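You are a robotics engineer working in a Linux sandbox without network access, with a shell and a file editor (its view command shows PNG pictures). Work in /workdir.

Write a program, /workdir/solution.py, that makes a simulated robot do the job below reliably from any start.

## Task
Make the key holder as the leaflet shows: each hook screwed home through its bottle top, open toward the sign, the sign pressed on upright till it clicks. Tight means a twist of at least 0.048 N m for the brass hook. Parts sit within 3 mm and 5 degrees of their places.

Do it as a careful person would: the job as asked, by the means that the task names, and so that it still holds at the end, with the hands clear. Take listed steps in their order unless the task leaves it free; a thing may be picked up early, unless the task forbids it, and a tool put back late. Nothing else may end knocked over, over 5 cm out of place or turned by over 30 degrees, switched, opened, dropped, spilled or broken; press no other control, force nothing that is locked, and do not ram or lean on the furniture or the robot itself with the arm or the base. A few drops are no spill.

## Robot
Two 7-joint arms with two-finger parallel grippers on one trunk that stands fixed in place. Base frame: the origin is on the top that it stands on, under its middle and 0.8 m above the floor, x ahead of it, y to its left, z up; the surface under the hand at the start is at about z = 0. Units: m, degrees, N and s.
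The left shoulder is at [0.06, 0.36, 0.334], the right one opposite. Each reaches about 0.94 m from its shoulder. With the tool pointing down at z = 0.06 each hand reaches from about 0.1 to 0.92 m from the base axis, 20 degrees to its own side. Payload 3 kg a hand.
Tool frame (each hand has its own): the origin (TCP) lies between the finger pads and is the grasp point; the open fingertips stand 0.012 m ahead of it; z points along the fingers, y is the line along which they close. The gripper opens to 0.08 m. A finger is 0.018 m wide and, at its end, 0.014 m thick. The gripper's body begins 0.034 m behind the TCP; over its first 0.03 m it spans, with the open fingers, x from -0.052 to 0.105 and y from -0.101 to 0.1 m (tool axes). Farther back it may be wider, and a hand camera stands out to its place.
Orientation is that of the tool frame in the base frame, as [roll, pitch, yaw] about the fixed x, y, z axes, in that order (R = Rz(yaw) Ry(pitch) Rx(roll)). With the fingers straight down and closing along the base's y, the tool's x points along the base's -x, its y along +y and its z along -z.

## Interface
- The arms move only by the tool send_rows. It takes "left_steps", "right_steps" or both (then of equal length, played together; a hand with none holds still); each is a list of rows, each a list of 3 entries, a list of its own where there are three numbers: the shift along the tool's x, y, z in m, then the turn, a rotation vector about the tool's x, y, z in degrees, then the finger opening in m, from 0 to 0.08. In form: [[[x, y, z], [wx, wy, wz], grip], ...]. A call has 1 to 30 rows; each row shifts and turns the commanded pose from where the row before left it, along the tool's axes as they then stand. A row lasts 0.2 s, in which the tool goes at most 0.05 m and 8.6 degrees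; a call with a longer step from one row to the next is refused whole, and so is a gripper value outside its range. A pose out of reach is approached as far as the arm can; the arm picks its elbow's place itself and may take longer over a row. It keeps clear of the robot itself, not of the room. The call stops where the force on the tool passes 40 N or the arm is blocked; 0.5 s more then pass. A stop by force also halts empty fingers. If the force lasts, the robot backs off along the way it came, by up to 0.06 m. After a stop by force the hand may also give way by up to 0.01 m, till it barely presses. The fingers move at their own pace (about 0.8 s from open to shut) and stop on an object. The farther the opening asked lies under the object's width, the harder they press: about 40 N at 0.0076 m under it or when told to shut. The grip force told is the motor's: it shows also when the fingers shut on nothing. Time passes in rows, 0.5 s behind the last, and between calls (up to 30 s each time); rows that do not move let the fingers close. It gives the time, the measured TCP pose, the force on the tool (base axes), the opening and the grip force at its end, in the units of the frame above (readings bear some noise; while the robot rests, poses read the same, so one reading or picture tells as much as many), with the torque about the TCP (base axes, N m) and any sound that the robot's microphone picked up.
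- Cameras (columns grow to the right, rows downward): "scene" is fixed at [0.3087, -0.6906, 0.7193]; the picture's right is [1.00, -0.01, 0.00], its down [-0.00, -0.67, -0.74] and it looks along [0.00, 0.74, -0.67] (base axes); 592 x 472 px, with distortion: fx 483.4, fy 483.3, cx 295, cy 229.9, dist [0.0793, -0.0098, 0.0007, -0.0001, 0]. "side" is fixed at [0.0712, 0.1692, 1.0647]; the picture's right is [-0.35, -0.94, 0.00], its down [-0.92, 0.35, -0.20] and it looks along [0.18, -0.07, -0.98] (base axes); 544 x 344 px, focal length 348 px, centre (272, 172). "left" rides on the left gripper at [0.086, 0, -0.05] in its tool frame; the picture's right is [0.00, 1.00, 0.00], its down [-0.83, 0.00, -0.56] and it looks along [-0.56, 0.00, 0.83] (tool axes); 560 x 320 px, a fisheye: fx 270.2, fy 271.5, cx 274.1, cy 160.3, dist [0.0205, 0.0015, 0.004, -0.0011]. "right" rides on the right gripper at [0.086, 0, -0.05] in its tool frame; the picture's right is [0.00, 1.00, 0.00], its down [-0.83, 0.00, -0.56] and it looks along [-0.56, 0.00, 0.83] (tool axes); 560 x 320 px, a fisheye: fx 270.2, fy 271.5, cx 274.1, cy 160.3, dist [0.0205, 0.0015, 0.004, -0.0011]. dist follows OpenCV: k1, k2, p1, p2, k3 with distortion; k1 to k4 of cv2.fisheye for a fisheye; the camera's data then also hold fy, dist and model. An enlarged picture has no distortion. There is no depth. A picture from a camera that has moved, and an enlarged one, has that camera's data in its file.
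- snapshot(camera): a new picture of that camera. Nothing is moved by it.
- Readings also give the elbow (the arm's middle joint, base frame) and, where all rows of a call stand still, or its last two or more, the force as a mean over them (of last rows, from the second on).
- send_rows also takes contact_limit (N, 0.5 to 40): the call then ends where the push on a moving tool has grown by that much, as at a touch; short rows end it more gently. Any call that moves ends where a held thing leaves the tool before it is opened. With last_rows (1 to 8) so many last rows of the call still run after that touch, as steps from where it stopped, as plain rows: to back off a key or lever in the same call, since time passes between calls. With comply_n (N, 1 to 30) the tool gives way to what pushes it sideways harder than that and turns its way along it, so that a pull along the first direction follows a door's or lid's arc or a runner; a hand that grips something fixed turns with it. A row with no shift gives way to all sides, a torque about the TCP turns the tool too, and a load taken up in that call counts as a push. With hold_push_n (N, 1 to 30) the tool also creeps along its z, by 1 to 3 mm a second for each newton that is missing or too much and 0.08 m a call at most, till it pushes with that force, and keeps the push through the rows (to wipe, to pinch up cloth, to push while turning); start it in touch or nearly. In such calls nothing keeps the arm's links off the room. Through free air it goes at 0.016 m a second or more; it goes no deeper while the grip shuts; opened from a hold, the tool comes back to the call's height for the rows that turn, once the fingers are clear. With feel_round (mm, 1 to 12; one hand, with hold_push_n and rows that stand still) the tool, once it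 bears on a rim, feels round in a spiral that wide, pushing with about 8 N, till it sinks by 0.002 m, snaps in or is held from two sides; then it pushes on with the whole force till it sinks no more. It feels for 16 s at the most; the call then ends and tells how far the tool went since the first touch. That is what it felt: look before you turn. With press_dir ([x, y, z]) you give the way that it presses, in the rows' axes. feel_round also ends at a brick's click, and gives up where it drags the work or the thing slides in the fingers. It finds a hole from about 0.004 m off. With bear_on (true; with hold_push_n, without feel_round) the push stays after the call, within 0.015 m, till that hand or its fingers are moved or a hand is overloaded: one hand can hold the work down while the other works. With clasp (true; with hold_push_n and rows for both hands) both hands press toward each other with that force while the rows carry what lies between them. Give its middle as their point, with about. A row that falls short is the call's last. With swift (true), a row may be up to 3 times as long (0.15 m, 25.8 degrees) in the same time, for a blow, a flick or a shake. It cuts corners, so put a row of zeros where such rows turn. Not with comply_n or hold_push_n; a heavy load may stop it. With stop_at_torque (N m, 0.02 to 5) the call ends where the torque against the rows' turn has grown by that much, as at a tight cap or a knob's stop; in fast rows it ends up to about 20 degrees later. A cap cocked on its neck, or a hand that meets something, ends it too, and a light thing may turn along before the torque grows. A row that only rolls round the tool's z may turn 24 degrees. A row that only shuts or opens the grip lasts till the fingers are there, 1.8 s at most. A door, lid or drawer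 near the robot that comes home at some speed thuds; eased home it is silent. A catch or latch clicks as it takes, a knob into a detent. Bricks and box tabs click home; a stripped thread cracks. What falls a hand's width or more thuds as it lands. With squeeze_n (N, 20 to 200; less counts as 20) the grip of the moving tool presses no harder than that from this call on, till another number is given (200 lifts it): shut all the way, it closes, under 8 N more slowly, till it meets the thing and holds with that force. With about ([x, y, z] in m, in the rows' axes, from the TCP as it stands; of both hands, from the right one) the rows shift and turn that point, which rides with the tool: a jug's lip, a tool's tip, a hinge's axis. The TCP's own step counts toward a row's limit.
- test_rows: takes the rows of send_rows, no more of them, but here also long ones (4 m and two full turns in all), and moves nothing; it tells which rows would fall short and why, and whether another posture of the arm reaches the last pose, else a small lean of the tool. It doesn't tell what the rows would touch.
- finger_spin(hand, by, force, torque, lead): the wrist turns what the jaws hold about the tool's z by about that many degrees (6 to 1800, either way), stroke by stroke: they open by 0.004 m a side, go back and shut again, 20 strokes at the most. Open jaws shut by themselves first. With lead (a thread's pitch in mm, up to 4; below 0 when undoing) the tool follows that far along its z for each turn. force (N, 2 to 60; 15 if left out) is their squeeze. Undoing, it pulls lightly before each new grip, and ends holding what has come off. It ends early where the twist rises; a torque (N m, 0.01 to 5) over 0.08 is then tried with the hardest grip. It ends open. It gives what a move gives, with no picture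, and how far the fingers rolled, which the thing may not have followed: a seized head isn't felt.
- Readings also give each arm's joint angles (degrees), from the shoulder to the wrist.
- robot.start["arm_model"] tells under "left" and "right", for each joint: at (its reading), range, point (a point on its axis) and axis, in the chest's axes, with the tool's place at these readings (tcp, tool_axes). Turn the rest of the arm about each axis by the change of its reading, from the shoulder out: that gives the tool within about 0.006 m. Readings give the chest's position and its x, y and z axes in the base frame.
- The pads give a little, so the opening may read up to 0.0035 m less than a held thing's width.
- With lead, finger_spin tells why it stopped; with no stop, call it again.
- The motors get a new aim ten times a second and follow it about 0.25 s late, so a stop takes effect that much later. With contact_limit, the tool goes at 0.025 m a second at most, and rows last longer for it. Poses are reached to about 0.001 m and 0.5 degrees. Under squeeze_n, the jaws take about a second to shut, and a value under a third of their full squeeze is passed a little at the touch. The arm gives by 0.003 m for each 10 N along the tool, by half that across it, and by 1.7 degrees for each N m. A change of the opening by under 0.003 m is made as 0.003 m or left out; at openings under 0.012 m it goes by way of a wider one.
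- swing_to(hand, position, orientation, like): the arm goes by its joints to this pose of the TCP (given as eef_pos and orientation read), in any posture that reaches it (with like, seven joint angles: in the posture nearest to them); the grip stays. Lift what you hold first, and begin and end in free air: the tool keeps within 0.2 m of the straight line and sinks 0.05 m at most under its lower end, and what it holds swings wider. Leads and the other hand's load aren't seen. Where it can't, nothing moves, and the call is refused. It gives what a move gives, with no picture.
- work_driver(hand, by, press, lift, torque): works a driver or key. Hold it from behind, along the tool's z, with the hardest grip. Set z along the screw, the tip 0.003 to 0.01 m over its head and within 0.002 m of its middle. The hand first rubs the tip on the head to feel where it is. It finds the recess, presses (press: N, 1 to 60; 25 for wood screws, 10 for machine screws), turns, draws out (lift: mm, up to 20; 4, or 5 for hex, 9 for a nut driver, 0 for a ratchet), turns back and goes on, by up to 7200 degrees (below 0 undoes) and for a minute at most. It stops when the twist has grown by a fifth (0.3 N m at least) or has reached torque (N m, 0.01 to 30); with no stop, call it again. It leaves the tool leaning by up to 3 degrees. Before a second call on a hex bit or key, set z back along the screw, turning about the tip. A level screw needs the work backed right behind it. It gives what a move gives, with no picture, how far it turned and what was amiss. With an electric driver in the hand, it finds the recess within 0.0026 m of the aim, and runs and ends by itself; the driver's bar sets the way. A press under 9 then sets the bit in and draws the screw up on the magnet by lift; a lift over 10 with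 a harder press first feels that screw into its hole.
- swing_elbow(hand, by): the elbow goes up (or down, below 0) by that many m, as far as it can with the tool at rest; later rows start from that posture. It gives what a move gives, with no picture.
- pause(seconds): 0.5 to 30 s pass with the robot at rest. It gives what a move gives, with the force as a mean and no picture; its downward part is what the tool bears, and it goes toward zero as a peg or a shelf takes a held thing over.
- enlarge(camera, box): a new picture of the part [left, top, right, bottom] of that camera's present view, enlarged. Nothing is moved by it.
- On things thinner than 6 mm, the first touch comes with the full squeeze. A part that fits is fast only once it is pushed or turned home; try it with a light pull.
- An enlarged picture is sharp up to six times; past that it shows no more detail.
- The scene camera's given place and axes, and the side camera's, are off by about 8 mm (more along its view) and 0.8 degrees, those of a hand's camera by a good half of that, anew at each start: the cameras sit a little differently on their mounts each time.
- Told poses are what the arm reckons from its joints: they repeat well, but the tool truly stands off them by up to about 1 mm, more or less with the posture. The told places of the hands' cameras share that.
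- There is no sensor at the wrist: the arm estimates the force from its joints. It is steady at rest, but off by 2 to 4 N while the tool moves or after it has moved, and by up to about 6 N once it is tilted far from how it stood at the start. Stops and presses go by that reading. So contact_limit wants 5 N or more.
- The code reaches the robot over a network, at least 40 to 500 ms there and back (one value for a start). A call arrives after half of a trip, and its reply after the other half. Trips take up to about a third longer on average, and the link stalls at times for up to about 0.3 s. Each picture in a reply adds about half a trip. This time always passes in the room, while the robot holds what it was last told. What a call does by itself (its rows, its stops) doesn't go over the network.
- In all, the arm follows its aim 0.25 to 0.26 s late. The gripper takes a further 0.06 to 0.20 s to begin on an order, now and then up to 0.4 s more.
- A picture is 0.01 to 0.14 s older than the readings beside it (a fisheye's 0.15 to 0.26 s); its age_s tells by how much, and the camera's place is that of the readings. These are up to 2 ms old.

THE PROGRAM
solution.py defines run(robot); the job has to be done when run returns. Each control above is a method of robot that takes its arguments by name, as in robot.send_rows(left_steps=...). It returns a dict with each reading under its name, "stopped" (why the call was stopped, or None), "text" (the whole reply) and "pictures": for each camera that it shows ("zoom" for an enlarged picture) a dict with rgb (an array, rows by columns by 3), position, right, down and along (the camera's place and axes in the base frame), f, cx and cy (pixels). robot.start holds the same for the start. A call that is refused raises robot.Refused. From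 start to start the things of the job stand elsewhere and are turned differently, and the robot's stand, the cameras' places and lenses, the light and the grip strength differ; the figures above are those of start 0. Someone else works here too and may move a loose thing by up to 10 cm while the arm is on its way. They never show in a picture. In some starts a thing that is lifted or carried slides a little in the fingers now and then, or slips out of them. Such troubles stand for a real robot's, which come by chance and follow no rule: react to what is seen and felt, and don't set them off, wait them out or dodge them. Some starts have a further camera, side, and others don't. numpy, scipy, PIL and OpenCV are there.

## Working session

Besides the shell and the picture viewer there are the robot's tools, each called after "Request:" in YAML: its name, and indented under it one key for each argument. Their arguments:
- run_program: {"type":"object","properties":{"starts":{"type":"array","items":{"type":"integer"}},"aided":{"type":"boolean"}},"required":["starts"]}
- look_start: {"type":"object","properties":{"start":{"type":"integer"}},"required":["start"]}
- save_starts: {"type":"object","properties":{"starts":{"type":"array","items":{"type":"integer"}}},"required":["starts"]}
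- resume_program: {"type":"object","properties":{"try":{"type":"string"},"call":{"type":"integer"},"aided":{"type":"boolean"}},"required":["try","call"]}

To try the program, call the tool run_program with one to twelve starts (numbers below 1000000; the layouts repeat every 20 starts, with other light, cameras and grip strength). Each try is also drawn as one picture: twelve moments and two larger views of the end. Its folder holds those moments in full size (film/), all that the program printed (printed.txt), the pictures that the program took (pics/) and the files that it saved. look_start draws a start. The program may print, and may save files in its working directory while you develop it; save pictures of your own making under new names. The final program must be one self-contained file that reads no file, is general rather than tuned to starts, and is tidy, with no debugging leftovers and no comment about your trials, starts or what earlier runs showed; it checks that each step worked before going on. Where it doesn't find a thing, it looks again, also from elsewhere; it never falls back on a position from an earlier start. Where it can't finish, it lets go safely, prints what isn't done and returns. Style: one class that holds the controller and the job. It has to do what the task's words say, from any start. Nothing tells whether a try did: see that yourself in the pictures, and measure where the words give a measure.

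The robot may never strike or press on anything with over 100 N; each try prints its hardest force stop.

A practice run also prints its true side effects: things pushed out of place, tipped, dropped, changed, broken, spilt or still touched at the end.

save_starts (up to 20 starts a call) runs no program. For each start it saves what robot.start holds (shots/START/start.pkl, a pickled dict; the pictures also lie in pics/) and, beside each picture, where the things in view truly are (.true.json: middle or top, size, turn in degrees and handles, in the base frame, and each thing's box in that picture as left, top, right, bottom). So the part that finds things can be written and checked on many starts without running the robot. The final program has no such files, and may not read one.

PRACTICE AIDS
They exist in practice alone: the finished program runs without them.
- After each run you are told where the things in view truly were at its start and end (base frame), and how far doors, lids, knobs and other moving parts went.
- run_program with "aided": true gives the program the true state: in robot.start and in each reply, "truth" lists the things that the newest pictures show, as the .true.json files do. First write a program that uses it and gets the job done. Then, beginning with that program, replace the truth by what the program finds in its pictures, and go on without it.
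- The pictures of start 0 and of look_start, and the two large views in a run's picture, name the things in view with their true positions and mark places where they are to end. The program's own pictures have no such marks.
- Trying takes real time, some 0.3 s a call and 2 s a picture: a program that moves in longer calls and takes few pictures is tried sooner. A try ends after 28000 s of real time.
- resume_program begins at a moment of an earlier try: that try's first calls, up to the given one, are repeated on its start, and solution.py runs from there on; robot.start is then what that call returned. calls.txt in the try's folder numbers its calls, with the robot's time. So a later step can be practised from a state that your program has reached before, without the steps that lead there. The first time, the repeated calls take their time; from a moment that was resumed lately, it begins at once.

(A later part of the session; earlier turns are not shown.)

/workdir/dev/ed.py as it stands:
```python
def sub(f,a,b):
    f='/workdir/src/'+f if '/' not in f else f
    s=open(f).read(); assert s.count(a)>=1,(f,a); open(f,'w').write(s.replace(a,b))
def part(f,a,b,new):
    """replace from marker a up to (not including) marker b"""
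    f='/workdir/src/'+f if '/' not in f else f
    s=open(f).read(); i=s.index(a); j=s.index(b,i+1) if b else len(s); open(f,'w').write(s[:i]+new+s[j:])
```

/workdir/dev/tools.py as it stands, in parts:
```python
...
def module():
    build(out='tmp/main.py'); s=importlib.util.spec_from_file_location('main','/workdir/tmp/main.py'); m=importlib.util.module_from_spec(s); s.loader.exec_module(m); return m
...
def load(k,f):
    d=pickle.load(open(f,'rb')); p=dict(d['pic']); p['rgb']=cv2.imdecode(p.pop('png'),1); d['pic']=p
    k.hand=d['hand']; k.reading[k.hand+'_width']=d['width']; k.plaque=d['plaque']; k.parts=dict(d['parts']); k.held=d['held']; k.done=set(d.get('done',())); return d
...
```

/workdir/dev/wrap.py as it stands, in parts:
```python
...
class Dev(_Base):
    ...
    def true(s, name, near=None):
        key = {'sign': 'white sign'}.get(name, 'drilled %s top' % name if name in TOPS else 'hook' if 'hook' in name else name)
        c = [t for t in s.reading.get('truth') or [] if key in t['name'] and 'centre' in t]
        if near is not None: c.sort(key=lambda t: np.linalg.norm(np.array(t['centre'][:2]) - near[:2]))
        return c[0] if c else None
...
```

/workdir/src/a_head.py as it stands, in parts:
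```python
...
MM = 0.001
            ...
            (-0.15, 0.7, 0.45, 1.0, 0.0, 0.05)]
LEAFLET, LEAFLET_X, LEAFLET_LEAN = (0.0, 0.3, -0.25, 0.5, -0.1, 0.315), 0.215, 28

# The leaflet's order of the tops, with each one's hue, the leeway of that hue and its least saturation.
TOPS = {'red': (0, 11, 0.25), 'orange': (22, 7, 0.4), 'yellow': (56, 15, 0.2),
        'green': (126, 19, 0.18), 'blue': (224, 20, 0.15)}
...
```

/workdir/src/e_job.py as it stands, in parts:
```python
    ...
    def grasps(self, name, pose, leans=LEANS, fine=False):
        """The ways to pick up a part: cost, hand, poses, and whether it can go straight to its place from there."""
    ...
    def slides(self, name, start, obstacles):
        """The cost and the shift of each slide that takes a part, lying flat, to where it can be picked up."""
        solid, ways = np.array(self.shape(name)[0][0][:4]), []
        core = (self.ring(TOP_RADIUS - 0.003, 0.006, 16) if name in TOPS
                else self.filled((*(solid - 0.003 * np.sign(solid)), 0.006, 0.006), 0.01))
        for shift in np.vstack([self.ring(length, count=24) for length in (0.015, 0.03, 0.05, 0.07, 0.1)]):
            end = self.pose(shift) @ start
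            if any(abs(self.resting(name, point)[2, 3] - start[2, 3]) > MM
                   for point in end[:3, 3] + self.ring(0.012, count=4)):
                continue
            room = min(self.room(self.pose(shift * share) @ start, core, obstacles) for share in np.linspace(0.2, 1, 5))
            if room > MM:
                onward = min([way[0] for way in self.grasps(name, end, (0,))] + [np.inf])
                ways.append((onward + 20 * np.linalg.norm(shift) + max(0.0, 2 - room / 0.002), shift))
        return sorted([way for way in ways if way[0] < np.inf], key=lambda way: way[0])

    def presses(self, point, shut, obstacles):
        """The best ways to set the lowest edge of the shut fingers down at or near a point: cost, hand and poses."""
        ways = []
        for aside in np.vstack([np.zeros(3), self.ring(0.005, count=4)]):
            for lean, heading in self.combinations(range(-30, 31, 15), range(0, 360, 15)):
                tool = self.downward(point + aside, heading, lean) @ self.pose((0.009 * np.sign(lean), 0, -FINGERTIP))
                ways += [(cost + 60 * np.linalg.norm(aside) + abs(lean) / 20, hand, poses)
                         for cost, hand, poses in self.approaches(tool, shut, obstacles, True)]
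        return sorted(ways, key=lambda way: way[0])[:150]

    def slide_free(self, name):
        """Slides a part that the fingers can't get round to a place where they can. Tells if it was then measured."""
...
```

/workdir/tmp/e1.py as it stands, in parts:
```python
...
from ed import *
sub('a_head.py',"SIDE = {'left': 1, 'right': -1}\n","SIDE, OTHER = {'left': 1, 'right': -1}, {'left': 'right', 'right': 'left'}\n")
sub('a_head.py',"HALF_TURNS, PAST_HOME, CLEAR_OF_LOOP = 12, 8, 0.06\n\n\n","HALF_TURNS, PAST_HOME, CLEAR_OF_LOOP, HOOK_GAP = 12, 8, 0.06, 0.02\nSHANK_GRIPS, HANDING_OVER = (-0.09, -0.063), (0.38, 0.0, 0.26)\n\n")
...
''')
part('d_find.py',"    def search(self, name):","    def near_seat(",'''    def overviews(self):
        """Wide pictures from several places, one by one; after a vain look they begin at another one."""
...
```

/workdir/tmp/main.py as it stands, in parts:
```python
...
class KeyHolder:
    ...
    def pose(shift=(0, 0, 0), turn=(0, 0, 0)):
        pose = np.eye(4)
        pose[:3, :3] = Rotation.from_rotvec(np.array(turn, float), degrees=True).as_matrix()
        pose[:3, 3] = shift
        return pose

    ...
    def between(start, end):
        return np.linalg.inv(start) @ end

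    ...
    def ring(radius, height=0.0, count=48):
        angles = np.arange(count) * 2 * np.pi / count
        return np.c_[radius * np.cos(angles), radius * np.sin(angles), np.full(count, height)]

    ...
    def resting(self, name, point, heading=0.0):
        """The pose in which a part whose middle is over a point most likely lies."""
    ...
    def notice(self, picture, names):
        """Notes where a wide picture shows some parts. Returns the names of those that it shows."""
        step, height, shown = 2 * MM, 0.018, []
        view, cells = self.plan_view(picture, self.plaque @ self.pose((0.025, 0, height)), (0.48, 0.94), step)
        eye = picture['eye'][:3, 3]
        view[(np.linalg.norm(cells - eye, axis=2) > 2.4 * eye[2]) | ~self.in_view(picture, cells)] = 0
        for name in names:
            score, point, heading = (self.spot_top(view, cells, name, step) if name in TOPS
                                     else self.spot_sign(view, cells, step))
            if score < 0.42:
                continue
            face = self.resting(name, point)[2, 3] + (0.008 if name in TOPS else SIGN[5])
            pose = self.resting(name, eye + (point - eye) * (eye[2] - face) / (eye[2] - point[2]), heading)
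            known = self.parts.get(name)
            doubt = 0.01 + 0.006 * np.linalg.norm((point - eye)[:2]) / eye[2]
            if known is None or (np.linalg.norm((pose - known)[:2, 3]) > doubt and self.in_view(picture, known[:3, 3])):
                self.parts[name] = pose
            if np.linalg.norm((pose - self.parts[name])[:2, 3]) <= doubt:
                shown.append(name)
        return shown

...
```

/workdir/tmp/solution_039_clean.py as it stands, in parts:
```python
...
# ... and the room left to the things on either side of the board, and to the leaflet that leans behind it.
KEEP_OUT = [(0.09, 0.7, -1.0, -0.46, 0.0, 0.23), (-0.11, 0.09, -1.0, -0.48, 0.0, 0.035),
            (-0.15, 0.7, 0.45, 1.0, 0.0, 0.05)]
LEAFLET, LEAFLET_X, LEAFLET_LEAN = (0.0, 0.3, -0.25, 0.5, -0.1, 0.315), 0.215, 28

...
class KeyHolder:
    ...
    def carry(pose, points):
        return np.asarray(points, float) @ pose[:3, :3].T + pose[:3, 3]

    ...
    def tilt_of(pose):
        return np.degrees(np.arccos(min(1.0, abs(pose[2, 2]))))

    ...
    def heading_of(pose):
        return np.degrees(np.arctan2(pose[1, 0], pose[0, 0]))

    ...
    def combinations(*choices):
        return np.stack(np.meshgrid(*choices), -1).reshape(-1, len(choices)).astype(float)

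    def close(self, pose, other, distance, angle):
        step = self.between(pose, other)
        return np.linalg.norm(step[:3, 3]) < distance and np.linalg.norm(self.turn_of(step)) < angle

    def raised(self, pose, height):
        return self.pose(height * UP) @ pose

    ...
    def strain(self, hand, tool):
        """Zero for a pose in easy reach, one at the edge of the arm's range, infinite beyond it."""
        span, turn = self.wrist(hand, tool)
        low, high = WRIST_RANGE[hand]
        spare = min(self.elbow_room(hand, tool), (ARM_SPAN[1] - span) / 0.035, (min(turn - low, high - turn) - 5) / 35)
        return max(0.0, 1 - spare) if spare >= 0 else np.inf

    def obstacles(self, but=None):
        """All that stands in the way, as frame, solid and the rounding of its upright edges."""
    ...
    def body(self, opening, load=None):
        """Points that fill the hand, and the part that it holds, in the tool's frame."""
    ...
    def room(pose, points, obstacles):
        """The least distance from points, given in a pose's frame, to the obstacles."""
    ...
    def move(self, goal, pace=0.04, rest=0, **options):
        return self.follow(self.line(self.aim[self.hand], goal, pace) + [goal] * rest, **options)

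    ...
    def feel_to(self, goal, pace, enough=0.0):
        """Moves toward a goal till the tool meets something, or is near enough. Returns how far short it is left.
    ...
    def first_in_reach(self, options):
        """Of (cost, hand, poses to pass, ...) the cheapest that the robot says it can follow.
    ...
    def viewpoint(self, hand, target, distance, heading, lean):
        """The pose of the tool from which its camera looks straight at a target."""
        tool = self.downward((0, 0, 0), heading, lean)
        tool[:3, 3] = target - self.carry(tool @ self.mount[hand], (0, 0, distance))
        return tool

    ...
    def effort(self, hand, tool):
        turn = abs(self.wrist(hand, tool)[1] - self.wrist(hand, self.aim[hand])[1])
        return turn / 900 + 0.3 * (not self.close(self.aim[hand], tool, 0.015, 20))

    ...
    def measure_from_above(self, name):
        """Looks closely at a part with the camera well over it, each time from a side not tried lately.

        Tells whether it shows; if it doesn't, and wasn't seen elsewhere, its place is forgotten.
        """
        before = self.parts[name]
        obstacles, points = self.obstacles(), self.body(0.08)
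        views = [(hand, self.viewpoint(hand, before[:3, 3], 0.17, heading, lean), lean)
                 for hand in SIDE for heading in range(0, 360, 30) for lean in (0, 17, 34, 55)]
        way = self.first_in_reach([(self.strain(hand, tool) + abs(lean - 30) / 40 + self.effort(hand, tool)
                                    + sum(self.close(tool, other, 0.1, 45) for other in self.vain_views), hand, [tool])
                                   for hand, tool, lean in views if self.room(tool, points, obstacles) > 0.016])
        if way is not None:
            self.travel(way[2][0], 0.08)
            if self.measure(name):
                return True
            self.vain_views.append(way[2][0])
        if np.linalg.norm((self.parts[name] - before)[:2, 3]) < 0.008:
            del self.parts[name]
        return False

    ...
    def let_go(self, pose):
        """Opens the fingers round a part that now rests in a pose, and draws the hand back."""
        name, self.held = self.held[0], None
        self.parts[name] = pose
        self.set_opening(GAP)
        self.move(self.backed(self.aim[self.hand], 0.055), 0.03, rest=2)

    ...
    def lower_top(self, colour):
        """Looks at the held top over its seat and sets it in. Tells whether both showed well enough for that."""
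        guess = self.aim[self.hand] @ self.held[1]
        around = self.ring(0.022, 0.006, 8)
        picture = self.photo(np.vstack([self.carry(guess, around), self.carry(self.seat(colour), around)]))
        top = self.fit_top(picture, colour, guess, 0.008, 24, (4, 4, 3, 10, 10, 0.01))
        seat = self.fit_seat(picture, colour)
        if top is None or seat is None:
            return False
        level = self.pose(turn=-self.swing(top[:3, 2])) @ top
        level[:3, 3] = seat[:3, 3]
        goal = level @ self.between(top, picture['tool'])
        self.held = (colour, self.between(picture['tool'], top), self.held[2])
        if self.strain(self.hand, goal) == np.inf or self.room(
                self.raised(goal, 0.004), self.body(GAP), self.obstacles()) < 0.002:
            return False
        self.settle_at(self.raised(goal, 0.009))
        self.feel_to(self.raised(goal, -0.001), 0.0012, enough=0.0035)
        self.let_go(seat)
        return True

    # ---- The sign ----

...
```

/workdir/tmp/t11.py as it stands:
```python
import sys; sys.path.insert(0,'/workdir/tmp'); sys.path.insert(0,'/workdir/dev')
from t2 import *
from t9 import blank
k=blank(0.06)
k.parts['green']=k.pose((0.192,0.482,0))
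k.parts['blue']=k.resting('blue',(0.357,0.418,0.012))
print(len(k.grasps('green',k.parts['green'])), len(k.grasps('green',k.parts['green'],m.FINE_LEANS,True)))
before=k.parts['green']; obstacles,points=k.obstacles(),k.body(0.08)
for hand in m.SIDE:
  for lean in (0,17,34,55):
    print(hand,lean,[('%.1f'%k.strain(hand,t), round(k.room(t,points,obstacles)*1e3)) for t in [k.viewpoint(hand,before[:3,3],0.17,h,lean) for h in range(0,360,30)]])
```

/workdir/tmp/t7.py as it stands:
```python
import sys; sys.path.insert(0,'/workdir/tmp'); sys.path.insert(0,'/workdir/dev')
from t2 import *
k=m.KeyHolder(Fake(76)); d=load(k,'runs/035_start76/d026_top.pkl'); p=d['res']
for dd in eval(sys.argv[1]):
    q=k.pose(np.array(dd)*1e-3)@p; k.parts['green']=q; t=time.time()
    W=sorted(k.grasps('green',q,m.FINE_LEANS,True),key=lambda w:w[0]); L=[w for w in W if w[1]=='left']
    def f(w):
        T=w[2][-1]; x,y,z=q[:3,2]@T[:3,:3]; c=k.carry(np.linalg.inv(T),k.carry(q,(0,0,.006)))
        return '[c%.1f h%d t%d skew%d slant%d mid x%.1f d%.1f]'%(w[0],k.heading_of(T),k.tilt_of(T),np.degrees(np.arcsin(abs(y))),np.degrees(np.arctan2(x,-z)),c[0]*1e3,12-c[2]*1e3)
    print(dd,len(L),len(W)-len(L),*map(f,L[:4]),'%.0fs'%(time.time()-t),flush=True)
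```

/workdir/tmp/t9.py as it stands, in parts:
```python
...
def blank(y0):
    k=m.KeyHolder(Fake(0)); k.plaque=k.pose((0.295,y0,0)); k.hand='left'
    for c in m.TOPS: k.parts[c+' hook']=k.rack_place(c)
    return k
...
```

Request:
resume_program:
  try: "039_start105"
  call: 126
  aided: true

```text
start 105: the program ran to its end; ended at 181 s after 2 calls; force stops 1, the hardest at 76 N; side effects: keys plaque is still touched; picture: runs/040_start105/film.png
truly, at the start (base frame, m): drilled red top middle [0.393, 0.346, 0.015], turned -170.0 degrees; drilled orange top middle [0.213, 0.315, 0.015], turned -127.0 degrees; drilled yellow top middle [0.254, 0.247, 0.015], turned -104.0 degrees; drilled green top middle [0.18, 0.108, 0.013], turned 39.0 degrees; drilled blue top middle [0.28, 0.365, 0.013], turned 168.0 degrees; brass hook middle [0.425, 0.16, 0.061], turned -90.0 degrees; brass hook middle [0.425, 0.085, 0.061], turned -90.0 degrees; brass hook middle [0.425, 0.01, 0.061], turned -90.0 degrees; brass hook middle [0.425, -0.065, 0.061], turned -90.0 degrees; brass hook middle [0.425, -0.14, 0.061], turned -90.0 degrees; white sign middle [0.359, -0.29, 0.016], turned -79.0 degrees; key holder leaflet middle [0.688, 0.127, 0.133], turned -90.0 degrees; silver top board middle [0.36, 0.645, 0.024], turned -89.0 degrees; wooden hanger middle [0.668, 0.649, 0.006], turned -88.0 degrees; key holder board middle [0.33, 0.01, 0.017], turned -90.0 degrees; orange spray button middle [0.77, -0.47, 0.19], slid to -0.0 (shut 0.0, open 0.003)
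truly, at the end (base frame, m): drilled red top middle [0.274, 0.16, 0.029], turned -170.0 degrees; drilled orange top middle [0.273, 0.086, 0.029], turned -142.0 degrees; drilled yellow top middle [0.273, 0.011, 0.029], turned -120.0 degrees; drilled green top middle [0.272, -0.064, 0.029], turned 3.0 degrees; drilled blue top middle [0.28, 0.366, 0.013], turned 168.0 degrees; brass hook middle [0.425, 0.16, 0.061], turned -90.0 degrees; brass hook middle [0.425, 0.085, 0.061], turned -90.0 degrees; brass hook middle [0.425, 0.01, 0.061], turned -90.0 degrees; brass hook middle [0.425, -0.065, 0.061], turned -90.0 degrees; brass hook middle [0.425, -0.14, 0.061], turned -90.0 degrees; white sign middle [0.359, -0.29, 0.016], turned -79.0 degrees; teal plaque middle [0.295, 0.011, 0.022], turned -90.0 degrees; key holder board middle [0.33, 0.01, 0.017], turned -90.0 degrees; silver top board middle [0.36, 0.645, 0.024], turned -89.0 degrees; black screw middle [0.285, -0.455, 0.007], turned -24.0 degrees; screw tray middle [0.265, -0.475, 0.008], turned -86.0 degrees
truly, parts that move: orange spray button slides from 0 (shut) to 3 (open) mm: -0 at the start, -0 to -0 on the way, -0 at the end; bit holder turns from 0 (shut) to 360 (open) degrees: 0 at the start, 0 to 0 on the way, 0 at the end; direction switch slides from 0 (shut) to 8 (open) mm: 0 at the start, 0 to 0 on the way, 0 at the end; screwdriver trigger slides from 0 (shut) to 8 (open) mm: -0 at the start, -0 to -0 on the way, -0 at the end
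clock: 180.2
left_eef_pos: [0.429, 0.6001, 0.3793]
left_orientation: [-179.8, 0.1, 179.8]
left_wrist_force: [-1.2, 1.2, 0.0]
left_torque: [-0.21, -0.15, -0.01]
left_width: 0.0799
left_grip_force: 0.1
left_joint angles: [-31.0, -20.6, -1.9, 133.4, -0.5, 67.2, -32.8]
left_elbow: [0.0291, 0.3449, 0.6589]
right_eef_pos: [0.2727, -0.0648, 0.0393]
right_orientation: [-179.8, -0.4, 165.0]
right_wrist_force: [0.6, -0.2, 2.6]
right_torque: [-0.01, 0.06, 0.13]
right_width: 0.0287
right_grip_force: 21.6
right_joint angles: [-13.4, 28.5, 52.3, 153.6, -69.8, 23.4, 118.6]
right_elbow: [0.2649, -0.342, 0.5881]
right joints allow a turn about the tool's z of: [100.0, -330.0]
chest position: [-0.0002, 0.0001, 0.3341]
chest axes: [[1.0, 0.0, 0.0], [0.0, 1.0, 0.0], [0.0, 0.0, 1.0]]
[('drilled green top', [0.272, -0.064, 0.029], 1)]
clock: 181.3
right_eef_pos: [0.2725, -0.0652, 0.0393]
right_orientation: [-179.9, -0.4, 165.0]
right_wrist_force: [-0.8, -0.4, 0.7]
right_mean force: [-0.17, -1.94, 5.09]
right_torque: [0.01, -0.05, -0.05]
right_width: 0.0377
right_grip_force: 0.0
right_joint angles: [-13.4, 28.4, 52.3, 153.7, -69.9, 23.3, 118.7]
right_elbow: [0.2649, -0.342, 0.5881]
right joints allow a turn about the tool's z of: [100.0, -330.0]
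stops so far: 1, the hardest at 76 N
stopped in row 1 (right hand): the force on the tool passed its limit at 76 N (the readings are from after the stop); the commanded pose is now the measured one
```

```bash
cd /workdir && cat > solution.py <<'E'
def run(robot):
    for rows in ([[[0, 0, -0.0015], [0, 0, 0], 0.0]], [[[0, 0, 0], [0, 0, 0], 0.038]], [[[0, 0, -0.02], [0, 0, 0], 0.038]]):
        r = robot.send_rows(right_steps=rows)
        print(r['right_eef_pos'], r['right_wrist_force'], r['right_width'], r['stopped'], r.get('heard'))
    r = robot.snapshot(camera='right')
    print([(t['name'], t.get('centre'), t.get('tilt')) for t in r.get('truth', []) if 'green' in t['name']])
E
```

```text
(no output)
```

Request:
resume_program:
  try: "039_start105"
  call: 126
  aided: true

```text
start 105: the program ran to its end; ended at 183 s after 4 calls; force stops 0; side effects: none; picture: runs/041_start105/film.png
truly, at the start (base frame, m): drilled red top middle [0.393, 0.346, 0.015], turned -170.0 degrees; drilled orange top middle [0.213, 0.315, 0.015], turned -127.0 degrees; drilled yellow top middle [0.254, 0.247, 0.015], turned -104.0 degrees; drilled green top middle [0.18, 0.108, 0.013], turned 39.0 degrees; drilled blue top middle [0.28, 0.365, 0.013], turned 168.0 degrees; brass hook middle [0.425, 0.16, 0.061], turned -90.0 degrees; brass hook middle [0.425, 0.085, 0.061], turned -90.0 degrees; brass hook middle [0.425, 0.01, 0.061], turned -90.0 degrees; brass hook middle [0.425, -0.065, 0.061], turned -90.0 degrees; brass hook middle [0.425, -0.14, 0.061], turned -90.0 degrees; white sign middle [0.359, -0.29, 0.016], turned -79.0 degrees; key holder leaflet middle [0.688, 0.127, 0.133], turned -90.0 degrees; silver top board middle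 [0.36, 0.645, 0.024], turned -89.0 degrees; wooden hanger middle [0.668, 0.649, 0.006], turned -88.0 degrees; key holder board middle [0.33, 0.01, 0.017], turned -90.0 degrees; orange spray button middle [0.77, -0.47, 0.19], slid to -0.0 (shut 0.0, open 0.003)
truly, at the end (base frame, m): drilled red top middle [0.274, 0.16, 0.029], turned -170.0 degrees; drilled orange top middle [0.273, 0.086, 0.029], turned -142.0 degrees; drilled yellow top middle [0.273, 0.011, 0.029], turned -120.0 degrees; drilled green top middle [0.273, -0.065, 0.029], turned 3.0 degrees; drilled blue top middle [0.28, 0.366, 0.013], turned 168.0 degrees; brass hook middle [0.425, 0.16, 0.061], turned -90.0 degrees; brass hook middle [0.425, 0.085, 0.061], turned -90.0 degrees; brass hook middle [0.425, 0.01, 0.061], turned -90.0 degrees; brass hook middle [0.425, -0.065, 0.061], turned -90.0 degrees; brass hook middle [0.425, -0.14, 0.061], turned -90.0 degrees; white sign middle [0.359, -0.29, 0.016], turned -79.0 degrees; teal plaque middle [0.295, 0.011, 0.022], turned -90.0 degrees; key holder board middle [0.33, 0.01, 0.017], turned -90.0 degrees; silver top board middle [0.36, 0.645, 0.024], turned -89.0 degrees; black screw middle [0.252, -0.447, 0.007], turned 26.0 degrees; black screw middle [0.285, -0.455, 0.007], turned -24.0 degrees
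truly, parts that move: orange spray button slides from 0 (shut) to 3 (open) mm: -0 at the start, -0 to -0 on the way, -0 at the end
[0.2729, -0.0646, 0.0404] [0.2, 0.0, 0.0] 0.0287 None None
[0.2729, -0.0646, 0.0403] [0.2, -0.2, 0.0] 0.0377 None None
[0.2729, -0.0641, 0.0603] [-0.5, 0.7, -1.9] 0.0377 None None
[('drilled green top', [0.273, -0.065, 0.029], 0)]
```

```bash
cd /workdir && cp tmp/solution_039_clean.py solution.py && python3 - <<'E'
import sys; sys.path.insert(0,'dev')
from ed import *
part('a_head.py',"KEEP_OUT = [","LEAFLET, LEAFLET_X",'''KEEP_OUT = [(0.09, 0.7, -1.0, -0.455, 0.0, 0.23), (-0.11, 0.09, -1.0, -0.48, 0.0, 0.035),
            (-0.085, 0.025, -0.48, -0.417, 0.0, 0.022), (-0.095, 0.7, 0.433, 1.0, 0.0, 0.032)]
''')
sub('e_job.py','''        self.feel_to(self.raised(goal, -0.001), 0.0012, enough=0.0035)
        self.let_go(seat)
''','''        self.feel_to(self.raised(goal, -0.001), 0.0012, enough=0.0035)
        # Fingertips that open while they lie on the plaque can catch on the seat's rim.
        self.move(self.raised(self.aim[self.hand], 0.002))
        self.let_go(seat)
''')
sub('e_job.py','''        views = [(hand, self.viewpoint(hand, before[:3, 3], 0.17, heading, lean), lean)
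                 for hand in SIDE for heading in range(0, 360, 30) for lean in (0, 17, 34, 55)]
        way = self.first_in_reach([(self.strain(hand, tool) + abs(lean - 30) / 40 + self.effort(hand, tool)
                                    + sum(self.close(tool, other, 0.1, 45) for other in self.vain_views), hand, [tool])
                                   for hand, tool, lean in views if self.room(tool, points, obstacles) > 0.016])
''','''        views = [(hand, self.viewpoint(hand, before[:3, 3], 0.17 + back, heading, lean), abs(lean - 30) / 40 + 25 * back)
                 for hand in SIDE
                 for back, heading, lean in self.combinations((0, 0.05), range(0, 360, 30), (0, 17, 34, 55))]
        way = self.first_in_reach([(cost + self.strain(hand, tool) + self.effort(hand, tool)
                                    + sum(self.close(tool, other, 0.1, 45) for other in self.vain_views), hand, [tool])
                                   for hand, tool, cost in views if self.room(tool, points, obstacles) > 0.016])
''')
from tools import *; module()
E
awk 'length>120' tmp/main.py; grep -rh "screw tray" runs/*/pics/*.true.json shots/*/pics/*.true.json 2>/dev/null | head -1 | cut -c1-100; python3 - <<'E'
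import glob,json
for f in glob.glob('/workdir/runs/04[01]*/pics/*.true.json')+glob.glob('/workdir/shots/*/pics/*.true.json'):
    for t in json.load(open(f))['things']:
        if 'tray' in t['name']: print(f,t); raise SystemExit
E
python3 tmp/t11.py | head -1;  timeout 400 python3 tmp/t7.py "[(0,0,0),(0,0,-1),(1,1,0),(0,0,1.5)]"
```

```text
        views = [(hand, self.viewpoint(hand, before[:3, 3], 0.17 + back, heading, lean), abs(lean - 30) / 40 + 25 * back)
0 0
(0, 0, 0) 15 33 [c9.3 h135 t39 skew23 slant65 mid x-5.4 d5.9] [c9.3 h134 t40 skew19 slant62 mid x-6.1 d5.2] [c9.5 h139 t40 skew21 slant60 mid x-6.1 d5.3] [c9.7 h125 t41 skew12 slant63 mid x-8.0 d3.7] 39s
(0, 0, -1) 5 12 [c10.0 h134 t40 skew19 slant62 mid x-6.9 d4.3] [c10.0 h135 t39 skew23 slant65 mid x-6.1 d5.0] [c10.3 h139 t40 skew21 slant60 mid x-6.8 d4.4] [c10.4 h129 t40 skew17 slant64 mid x-6.9 d4.1] 42s
(1, 1, 0) 14 31 [c9.3 h134 t40 skew19 slant62 mid x-6.1 d5.2] [c9.7 h125 t41 skew12 slant63 mid x-8.0 d3.7] [c9.8 h132 t40 skew16 slant62 mid x-6.9 d4.3] [c9.8 h126 t36 skew12 slant58 mid x-7.7 d3.8] 45s
(0, 0, 1.5) 36 95 [c8.4 h134 t40 skew19 slant62 mid x-5.3 d6.1] [c8.7 h139 t40 skew21 slant60 mid x-5.3 d6.3] [c8.7 h129 t40 skew17 slant64 mid x-5.4 d6.0] [c8.8 h125 t41 skew12 slant63 mid x-7.2 d4.6] 41s
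```

```bash
cd /workdir && python3 - <<'E'
import sys; sys.path.insert(0,'dev')
from ed import *
sub('e_job.py','''        views = [(hand, self.viewpoint(hand, before[:3, 3], 0.17 + back, heading, lean), abs(lean - 30) / 40 + 25 * back)
                 for hand in SIDE
                 for back, heading, lean in self.combinations((0, 0.05), range(0, 360, 30), (0, 17, 34, 55))]
''','''        sides = self.combinations((0, 0.05), range(0, 360, 30), (0, 17, 34, 55))
        views = [(hand, self.viewpoint(hand, before[:3, 3], 0.17 + far, heading, lean), abs(lean - 30) / 40 + 25 * far)
                 for hand in SIDE for far, heading, lean in sides]
''')
from tools import *; module()
E
awk 'length>120' tmp/main.py
cat > tmp/t16.py <<'E'
"""map of which places on the table round the board's left/near side can be dealt with (offline geometry only)"""
import sys; sys.path.insert(0,'/workdir/tmp'); sys.path.insert(0,'/workdir/dev')
from t2 import *
from t9 import blank
class Got(Exception): pass
def verdict(k,name):
    p=k.parts[name]
    if k.grasps(name,p): return '.'
    if k.grasps(name,p,m.FINE_LEANS,True): return 'f'
    def fir(o): raise Got(o)
    k.first_in_reach=fir
    try: k.slide_free(name)
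    except Got as g: return 's' if g.args[0] else 'X'
if __name__=='__main__':
  for y0 in map(float,sys.argv[1:]):
    print('y0',y0,'cols x (plaque) -0.2..0.08',flush=True)
    for y in (0.445,0.415,0.39,0.37,0.33,0.29,0.25,0.2,0.15,0.05,-0.05):
        row=''
        for x in (-0.2,-0.18,-0.16,-0.145,-0.13,-0.11,-0.09,-0.06,-0.03,0.02,0.08):
            k=blank(y0)
            if (y<0.366 and x>-0.126) or (y>0.417 and x>-0.112) or min(np.hypot(0.295+x-0.06,y0+y-0.36),np.hypot(0.295+x-0.03,y0+y))<0.095: row+=' '; continue
            k.parts['green']=k.plaque@k.pose((x,y,0)); row+=verdict(k,'green')
        print('%6.3f |%s|'%(y,row),flush=True)
E
(timeout 570 python3 tmp/t16.py 0.06 > tmp/o1.txt & timeout 570 python3 tmp/t16.py 0.01 > tmp/o2.txt; wait); cat tmp/o1.txt tmp/o2.txt
```

```text
y0 0.06 cols x (plaque) -0.2..0.08
 0.445 |....X      |
 0.415 |....XXfsf..|
 0.390 |XX.f.XX....|
 0.370 |  XffXXs...|
 0.330 |    X      |
 0.290 |    X      |
 0.250 |   Xf      |
 0.200 |f....      |
 0.150 |.....      |
 0.050 |.....      |
-0.050 |  ...      |
y0 0.01 cols x (plaque) -0.2..0.08
 0.445 |XXXXX      |
 0.415 |  XXXXss...|
 0.390 |   XXf.....|
 0.370 |    X.sf...|
 0.330 |    X      |
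 0.290 |  XX.      |
 0.250 |f....      |
 0.200 |.....      |
 0.150 |.....      |
 0.050 | ....      |
-0.050 |  ...      |
```

```bash
cd /workdir && python3 - <<'E'
import sys; sys.path.insert(0,'dev')
from ed import *
sub('e_job.py',"self.combinations(range(-30, 31, 15), range(0, 360, 15)):","self.combinations((-30, -15, 0, 15, 30, 38, 46), range(0, 360, 15)):")
sub('e_job.py',"for length in (0.015, 0.03, 0.05, 0.07, 0.1)]","for length in (0.015, 0.03, 0.05, 0.07, 0.1, 0.13)]")
from tools import *; module()
E
cat > tmp/t17.py <<'E'
import sys; sys.path.insert(0,'/workdir/tmp'); sys.path.insert(0,'/workdir/dev')
from t16 import *
for y0,x,y in eval(sys.argv[1]):
    k=blank(y0); k.parts['green']=p=k.plaque@k.pose((x,y,0)); t=time.time()
    ob=k.obstacles(but='green'); S=k.slides('green',p,ob); P=k.presses(k.carry(p,(0,0,0.012)),k.body(0.0),ob)
    def fir(o): raise Got(o)
    k.first_in_reach=fir
    try: k.slide_free('green')
    except Got as g: W=sorted(g.args[0],key=lambda w:w[0])
    print((y0,x,y),'r %.3f'%np.hypot(0.235+x,y0+y-0.36),'slides',len(S),'presses',len(P),'ways',len(W),[(w[1][0],int(k.heading_of(w[2][2])),int(k.tilt_of(w[2][2])),np.round(w[3][:2]*1e3).tolist()) for w in W[:2]],'%.0fs'%(time.time()-t),flush=True)
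E
(timeout 570 python3 tmp/t17.py "[(.06,-.103,.422),(.06,-.13,.445),(.06,-.13,.415),(.06,-.11,.39),(.06,-.09,.39),(.06,-.09,.37),(.06,-.13,.37),(.06,-.13,.33),(.06,-.13,.29),(.06,-.145,.25),(.06,-.18,.39)]" > tmp/o1.txt & timeout 570 python3 tmp/t17.py "[(.01,-.13,.445),(.01,-.16,.445),(.01,-.11,.415),(.01,-.13,.415),(.01,-.13,.39),(.01,-.145,.39),(.01,-.13,.33),(.01,-.145,.29),(-.04,-.11,.4),(-.04,-.09,.415),(-.09,-.11,.415)]" > tmp/o2.txt; wait); cat tmp/o1.txt tmp/o2.txt
```

```text
(0.06, -0.103, 0.422) r 0.180 slides 0 presses 16 ways 0 [] 9s
(0.06, -0.13, 0.445) r 0.179 slides 1 presses 46 ways 43 [('l', -120, 30, [0.0, 130.0]), ('l', -135, 29, [0.0, 130.0])] 11s
(0.06, -0.13, 0.415) r 0.156 slides 0 presses 22 ways 0 [] 10s
(0.06, -0.11, 0.39) r 0.154 slides 0 presses 24 ways 0 [] 8s
(0.06, -0.09, 0.39) r 0.171 slides 1 presses 38 ways 37 [('l', -165, 37, [130.0, 0.0]), ('l', 180, 37, [130.0, 0.0])] 9s
(0.06, -0.09, 0.37) r 0.161 slides 1 presses 64 ways 22 [('l', 180, 37, [126.0, 34.0]), ('l', 165, 37, [126.0, 34.0])] 7s
(0.06, -0.13, 0.37) r 0.126 slides 0 presses 10 ways 0 [] 8s
(0.06, -0.13, 0.33) r 0.109 slides 0 presses 0 ways 0 [] 6s
(0.06, -0.13, 0.29) r 0.105 slides 1 presses 0 ways 0 [] 6s
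(0.06, -0.145, 0.25) r 0.103 slides 5 presses 0 ways 0 [] 9s
(0.06, -0.18, 0.39) r 0.105 slides 0 presses 0 ways 0 [] 10s
(0.01, -0.13, 0.445) r 0.142 slides 1 presses 6 ways 0 [] 9s
(0.01, -0.16, 0.445) r 0.121 slides 1 presses 4 ways 0 [] 11s
(0.01, -0.11, 0.415) r 0.141 slides 2 presses 3 ways 3 [('l', 150, 45, [61.0, -35.0]), ('l', 165, 45, [61.0, -35.0])] 10s
(0.01, -0.13, 0.415) r 0.123 slides 0 presses 1 ways 0 [] 9s
(0.01, -0.13, 0.39) r 0.112 slides 1 presses 0 ways 0 [] 10s
(0.01, -0.145, 0.39) r 0.098 slides 1 presses 0 ways 0 [] 10s
(0.01, -0.13, 0.33) r 0.107 slides 1 presses 0 ways 0 [] 7s
(0.01, -0.145, 0.29) r 0.108 slides 8 presses 0 ways 0 [] 10s
(-0.04, -0.11, 0.4) r 0.125 slides 6 presses 36 ways 36 [('r', -15, 29, [68.0, -18.0]), ('r', -15, 29, [68.0, -18.0])] 12s
(-0.04, -0.09, 0.415) r 0.146 slides 10 presses 32 ways 32 [('r', -15, 15, [68.0, -18.0]), ('r', 0, 15, [68.0, -18.0])] 13s
(-0.09, -0.11, 0.415) r 0.130 slides 12 presses 43 ways 43 [('r', -15, 15, [61.0, -35.0]), ('r', -45, 29, [61.0, -35.0])] 15s
```

```bash
cd /workdir && python3 - <<'E'
import sys; sys.path.insert(0,'dev')
from ed import *
sub('e_job.py',"self.grasps(name, end, (0,))] + [np.inf])","self.grasps(name, end, (0, 30))] + [np.inf])")
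from tools import *; module()
E
(timeout 570 python3 tmp/t17.py "[(.06,-.103,.422),(.06,-.13,.445),(.06,-.13,.415),(.06,-.11,.39),(.06,-.09,.39),(.06,-.09,.37),(.06,-.13,.37),(.06,-.13,.33),(.06,-.13,.29),(.06,-.145,.25),(.06,-.11,.37)]" > tmp/o1.txt & timeout 570 python3 tmp/t17.py "[(.01,-.13,.445),(.01,-.16,.445),(.01,-.11,.415),(.01,-.13,.415),(.01,-.13,.39),(.01,-.11,.39),(.01,-.13,.33),(.01,-.11,.37),(-.04,-.11,.4),(-.04,-.09,.415),(-.09,-.11,.415)]" > tmp/o2.txt; wait); cat tmp/o1.txt tmp/o2.txt
```

```text
(0.06, -0.103, 0.422) r 0.180 slides 20 presses 16 ways 16 [('l', -135, 29, [35.0, -35.0]), ('l', -120, 30, [35.0, -35.0])] 29s
(0.06, -0.13, 0.445) r 0.179 slides 39 presses 46 ways 46 [('l', -120, 30, [0.0, 130.0]), ('l', -135, 29, [0.0, 130.0])] 42s
(0.06, -0.13, 0.415) r 0.156 slides 24 presses 22 ways 22 [('l', -105, 37, [-21.0, 21.0]), ('l', -90, 37, [-21.0, 21.0])] 30s
(0.06, -0.11, 0.39) r 0.154 slides 14 presses 24 ways 23 [('l', -165, 37, [50.0, 0.0]), ('l', -165, 37, [50.0, 0.0])] 23s
(0.06, -0.09, 0.39) r 0.171 slides 16 presses 38 ways 38 [('l', -165, 37, [130.0, 0.0]), ('l', 180, 37, [130.0, 0.0])] 23s
(0.06, -0.09, 0.37) r 0.161 slides 13 presses 64 ways 35 [('l', 180, 37, [126.0, 34.0]), ('l', 165, 37, [126.0, 34.0])] 19s
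(0.06, -0.13, 0.37) r 0.126 slides 11 presses 10 ways 9 [('l', -165, 45, [68.0, 18.0]), ('l', -165, 45, [68.0, 18.0])] 20s
(0.06, -0.13, 0.33) r 0.109 slides 2 presses 0 ways 0 [] 11s
(0.06, -0.13, 0.29) r 0.105 slides 2 presses 0 ways 0 [] 10s
(0.06, -0.145, 0.25) r 0.103 slides 5 presses 0 ways 0 [] 16s
(0.06, -0.11, 0.37) r 0.143 slides 12 presses 33 ways 21 [('l', -165, 37, [26.0, 15.0]), ('l', -165, 37, [26.0, 15.0])] 17s
(0.01, -0.13, 0.445) r 0.142 slides 15 presses 6 ways 6 [('l', -90, 45, [-25.0, 43.0]), ('l', -105, 45, [-25.0, 43.0])] 26s
(0.01, -0.16, 0.445) r 0.121 slides 20 presses 4 ways 4 [('l', -120, 46, [0.0, 50.0]), ('l', -120, 46, [0.0, 50.0])] 30s
(0.01, -0.11, 0.415) r 0.141 slides 15 presses 3 ways 3 [('l', 150, 45, [61.0, -35.0]), ('l', 165, 45, [61.0, -35.0])] 23s
(0.01, -0.13, 0.415) r 0.123 slides 13 presses 1 ways 1 [('l', -180, 45, [43.0, -25.0])] 22s
(0.01, -0.13, 0.39) r 0.112 slides 8 presses 0 ways 0 [] 18s
(0.01, -0.11, 0.39) r 0.131 slides 11 presses 31 ways 29 [('r', -15, 29, [50.0, 0.0]), ('r', -15, 29, [50.0, 0.0])] 20s
(0.01, -0.13, 0.33) r 0.107 slides 1 presses 0 ways 0 [] 9s
(0.01, -0.11, 0.37) r 0.127 slides 8 presses 40 ways 29 [('r', -30, 29, [48.0, 13.0]), ('r', -30, 29, [48.0, 13.0])] 14s
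(-0.04, -0.11, 0.4) r 0.125 slides 8 presses 36 ways 36 [('r', -15, 29, [68.0, -18.0]), ('r', -15, 29, [68.0, -18.0])] 22s
(-0.04, -0.09, 0.415) r 0.146 slides 14 presses 32 ways 32 [('r', -15, 15, [68.0, -18.0]), ('r', 0, 15, [68.0, -18.0])] 22s
(-0.09, -0.11, 0.415) r 0.130 slides 14 presses 43 ways 43 [('r', -15, 15, [61.0, -35.0]), ('r', -45, 29, [61.0, -35.0])] 23s
```

```bash
cd /workdir && python3 - <<'E'
import sys; sys.path.insert(0,'dev')
from ed import *
sub('a_head.py',"LEAFLET, LEAFLET_X,","LEAFLET, LEAFLET_X,")
sub('a_head.py','''0.215, 28
''','''0.215, 28
# The part of the table in which loose parts are looked for: its middle's x and its size.
WATCHED_X, WATCHED = 0.025, np.array([0.48, 0.94])
''')
sub('d_find.py',"self.pose((0.025, 0, height)), (0.48, 0.94), step)","self.pose((WATCHED_X, 0, height)), WATCHED, step)")
sub('e_job.py','''            if any(abs(self.resting(name, point)[2, 3] - start[2, 3]) > MM
                   for point in end[:3, 3] + self.ring(0.012, count=4)):
''','''            astray = np.abs(self.between(self.plaque, end)[:2, 3] - (WATCHED_X, 0)) > WATCHED / 2 - 0.03
            if astray.any() or any(abs(self.resting(name, point)[2, 3] - start[2, 3]) > MM
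                                   for point in end[:3, 3] + self.ring(0.012, count=4)):
''')
from tools import *; module()
E
awk 'length>120' tmp/main.py; (timeout 400 python3 tmp/t17.py "[(.06,-.103,.422),(.06,-.13,.445),(.06,-.13,.415),(.01,-.13,.445),(.01,-.16,.445)]" > tmp/o1.txt & timeout 400 python3 tmp/t2.py 2 10 12 13 16 8 15 > tmp/o2.txt; wait); cat tmp/o1.txt tmp/o2.txt; python3 dev/tools.py "VERBOSE=0; HOOKS=[]"
```

```text
(0.06, -0.103, 0.422) r 0.180 slides 6 presses 16 ways 16 [('l', -135, 29, [35.0, -35.0]), ('l', -120, 30, [35.0, -35.0])] 16s
(0.06, -0.13, 0.445) r 0.179 slides 3 presses 46 ways 46 [('l', -90, 37, [-13.0, -7.0]), ('l', -120, 30, [-13.0, -7.0])] 9s
(0.06, -0.13, 0.415) r 0.156 slides 5 presses 22 ways 22 [('l', -105, 37, [-21.0, 21.0]), ('l', -90, 37, [-21.0, 21.0])] 12s
(0.01, -0.13, 0.445) r 0.142 slides 1 presses 6 ways 0 [] 7s
(0.01, -0.16, 0.445) r 0.121 slides 2 presses 4 ways 0 [] 6s
2 red:192 c0.6 l t0 l0 D | ora:84 c1.6 l t30 l2 D | [0] | yel:14 c4.3 r t22 l22 D | gre:152 c1.5 r t0 l0 D | blu:22 c5.7 l t50 l81 R | sig:48 c1.9 r t0 l0 D 23.4
10 red:129 c0.6 r t0 l0 D | ora:24 c5.5 r t50 l79 R | yel:118 c0.6 r t0 l0 D | gre:38 c1.7 r t0 l0 D | blu:17 c5.3 l t0 l34 R | sig:75 c1.3 l t0 l0 D 8.7
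12 red:55 c2.1 r t30 l1 D | [7] | ora:492 c6.2 l t49 l79 R | yel:103 c0.6 l t0 l0 D | gre:80 c0.6 l t0 l0 D | blu:81 c1.4 r t0 l0 D | sig:30 c5.2 l t7 l16 R 38.2
13 red:91 c0.6 r t0 l0 D | ora:49 c4.1 r t0 l29 R | yel:73 c2.9 l t40 l1 D | [10] | gre:57 c1.3 l t0 l0 D | blu:111 c1.3 r t0 l0 D | sig:57 c1.1 l t0 l0 D 19.6
16 red:39 c3.2 l t16 l11 D | ora:150 c0.6 r t0 l0 D | yel:54 c0.6 r t0 l0 D | [2] | gre:71 c8.3 r t35 l61 R | blu:118 c1.3 r t0 l0 D | sig:84 c0.9 l t0 l0 D 37.2
8 red:223 c0.6 r t0 l0 D | ora:26 c1.7 l t0 l0 D | yel:59 c1.0 r t0 l0 D | gre:156 c1.5 r t0 l0 D | blu:200 c1.5 l t0 l0 D | sig:31 c4.8 l t15 l15 R 9.0
15 red:43 c0.6 r t0 l0 D | ora:65 c1.5 l t30 l3 D | yel:150 c0.6 r t0 l0 D | gre:38 c4.7 r t15 l15 R | blu:35 c3.9 r t17 l17 D | sig:48 c3.2 l t0 l0 R 8.9
```

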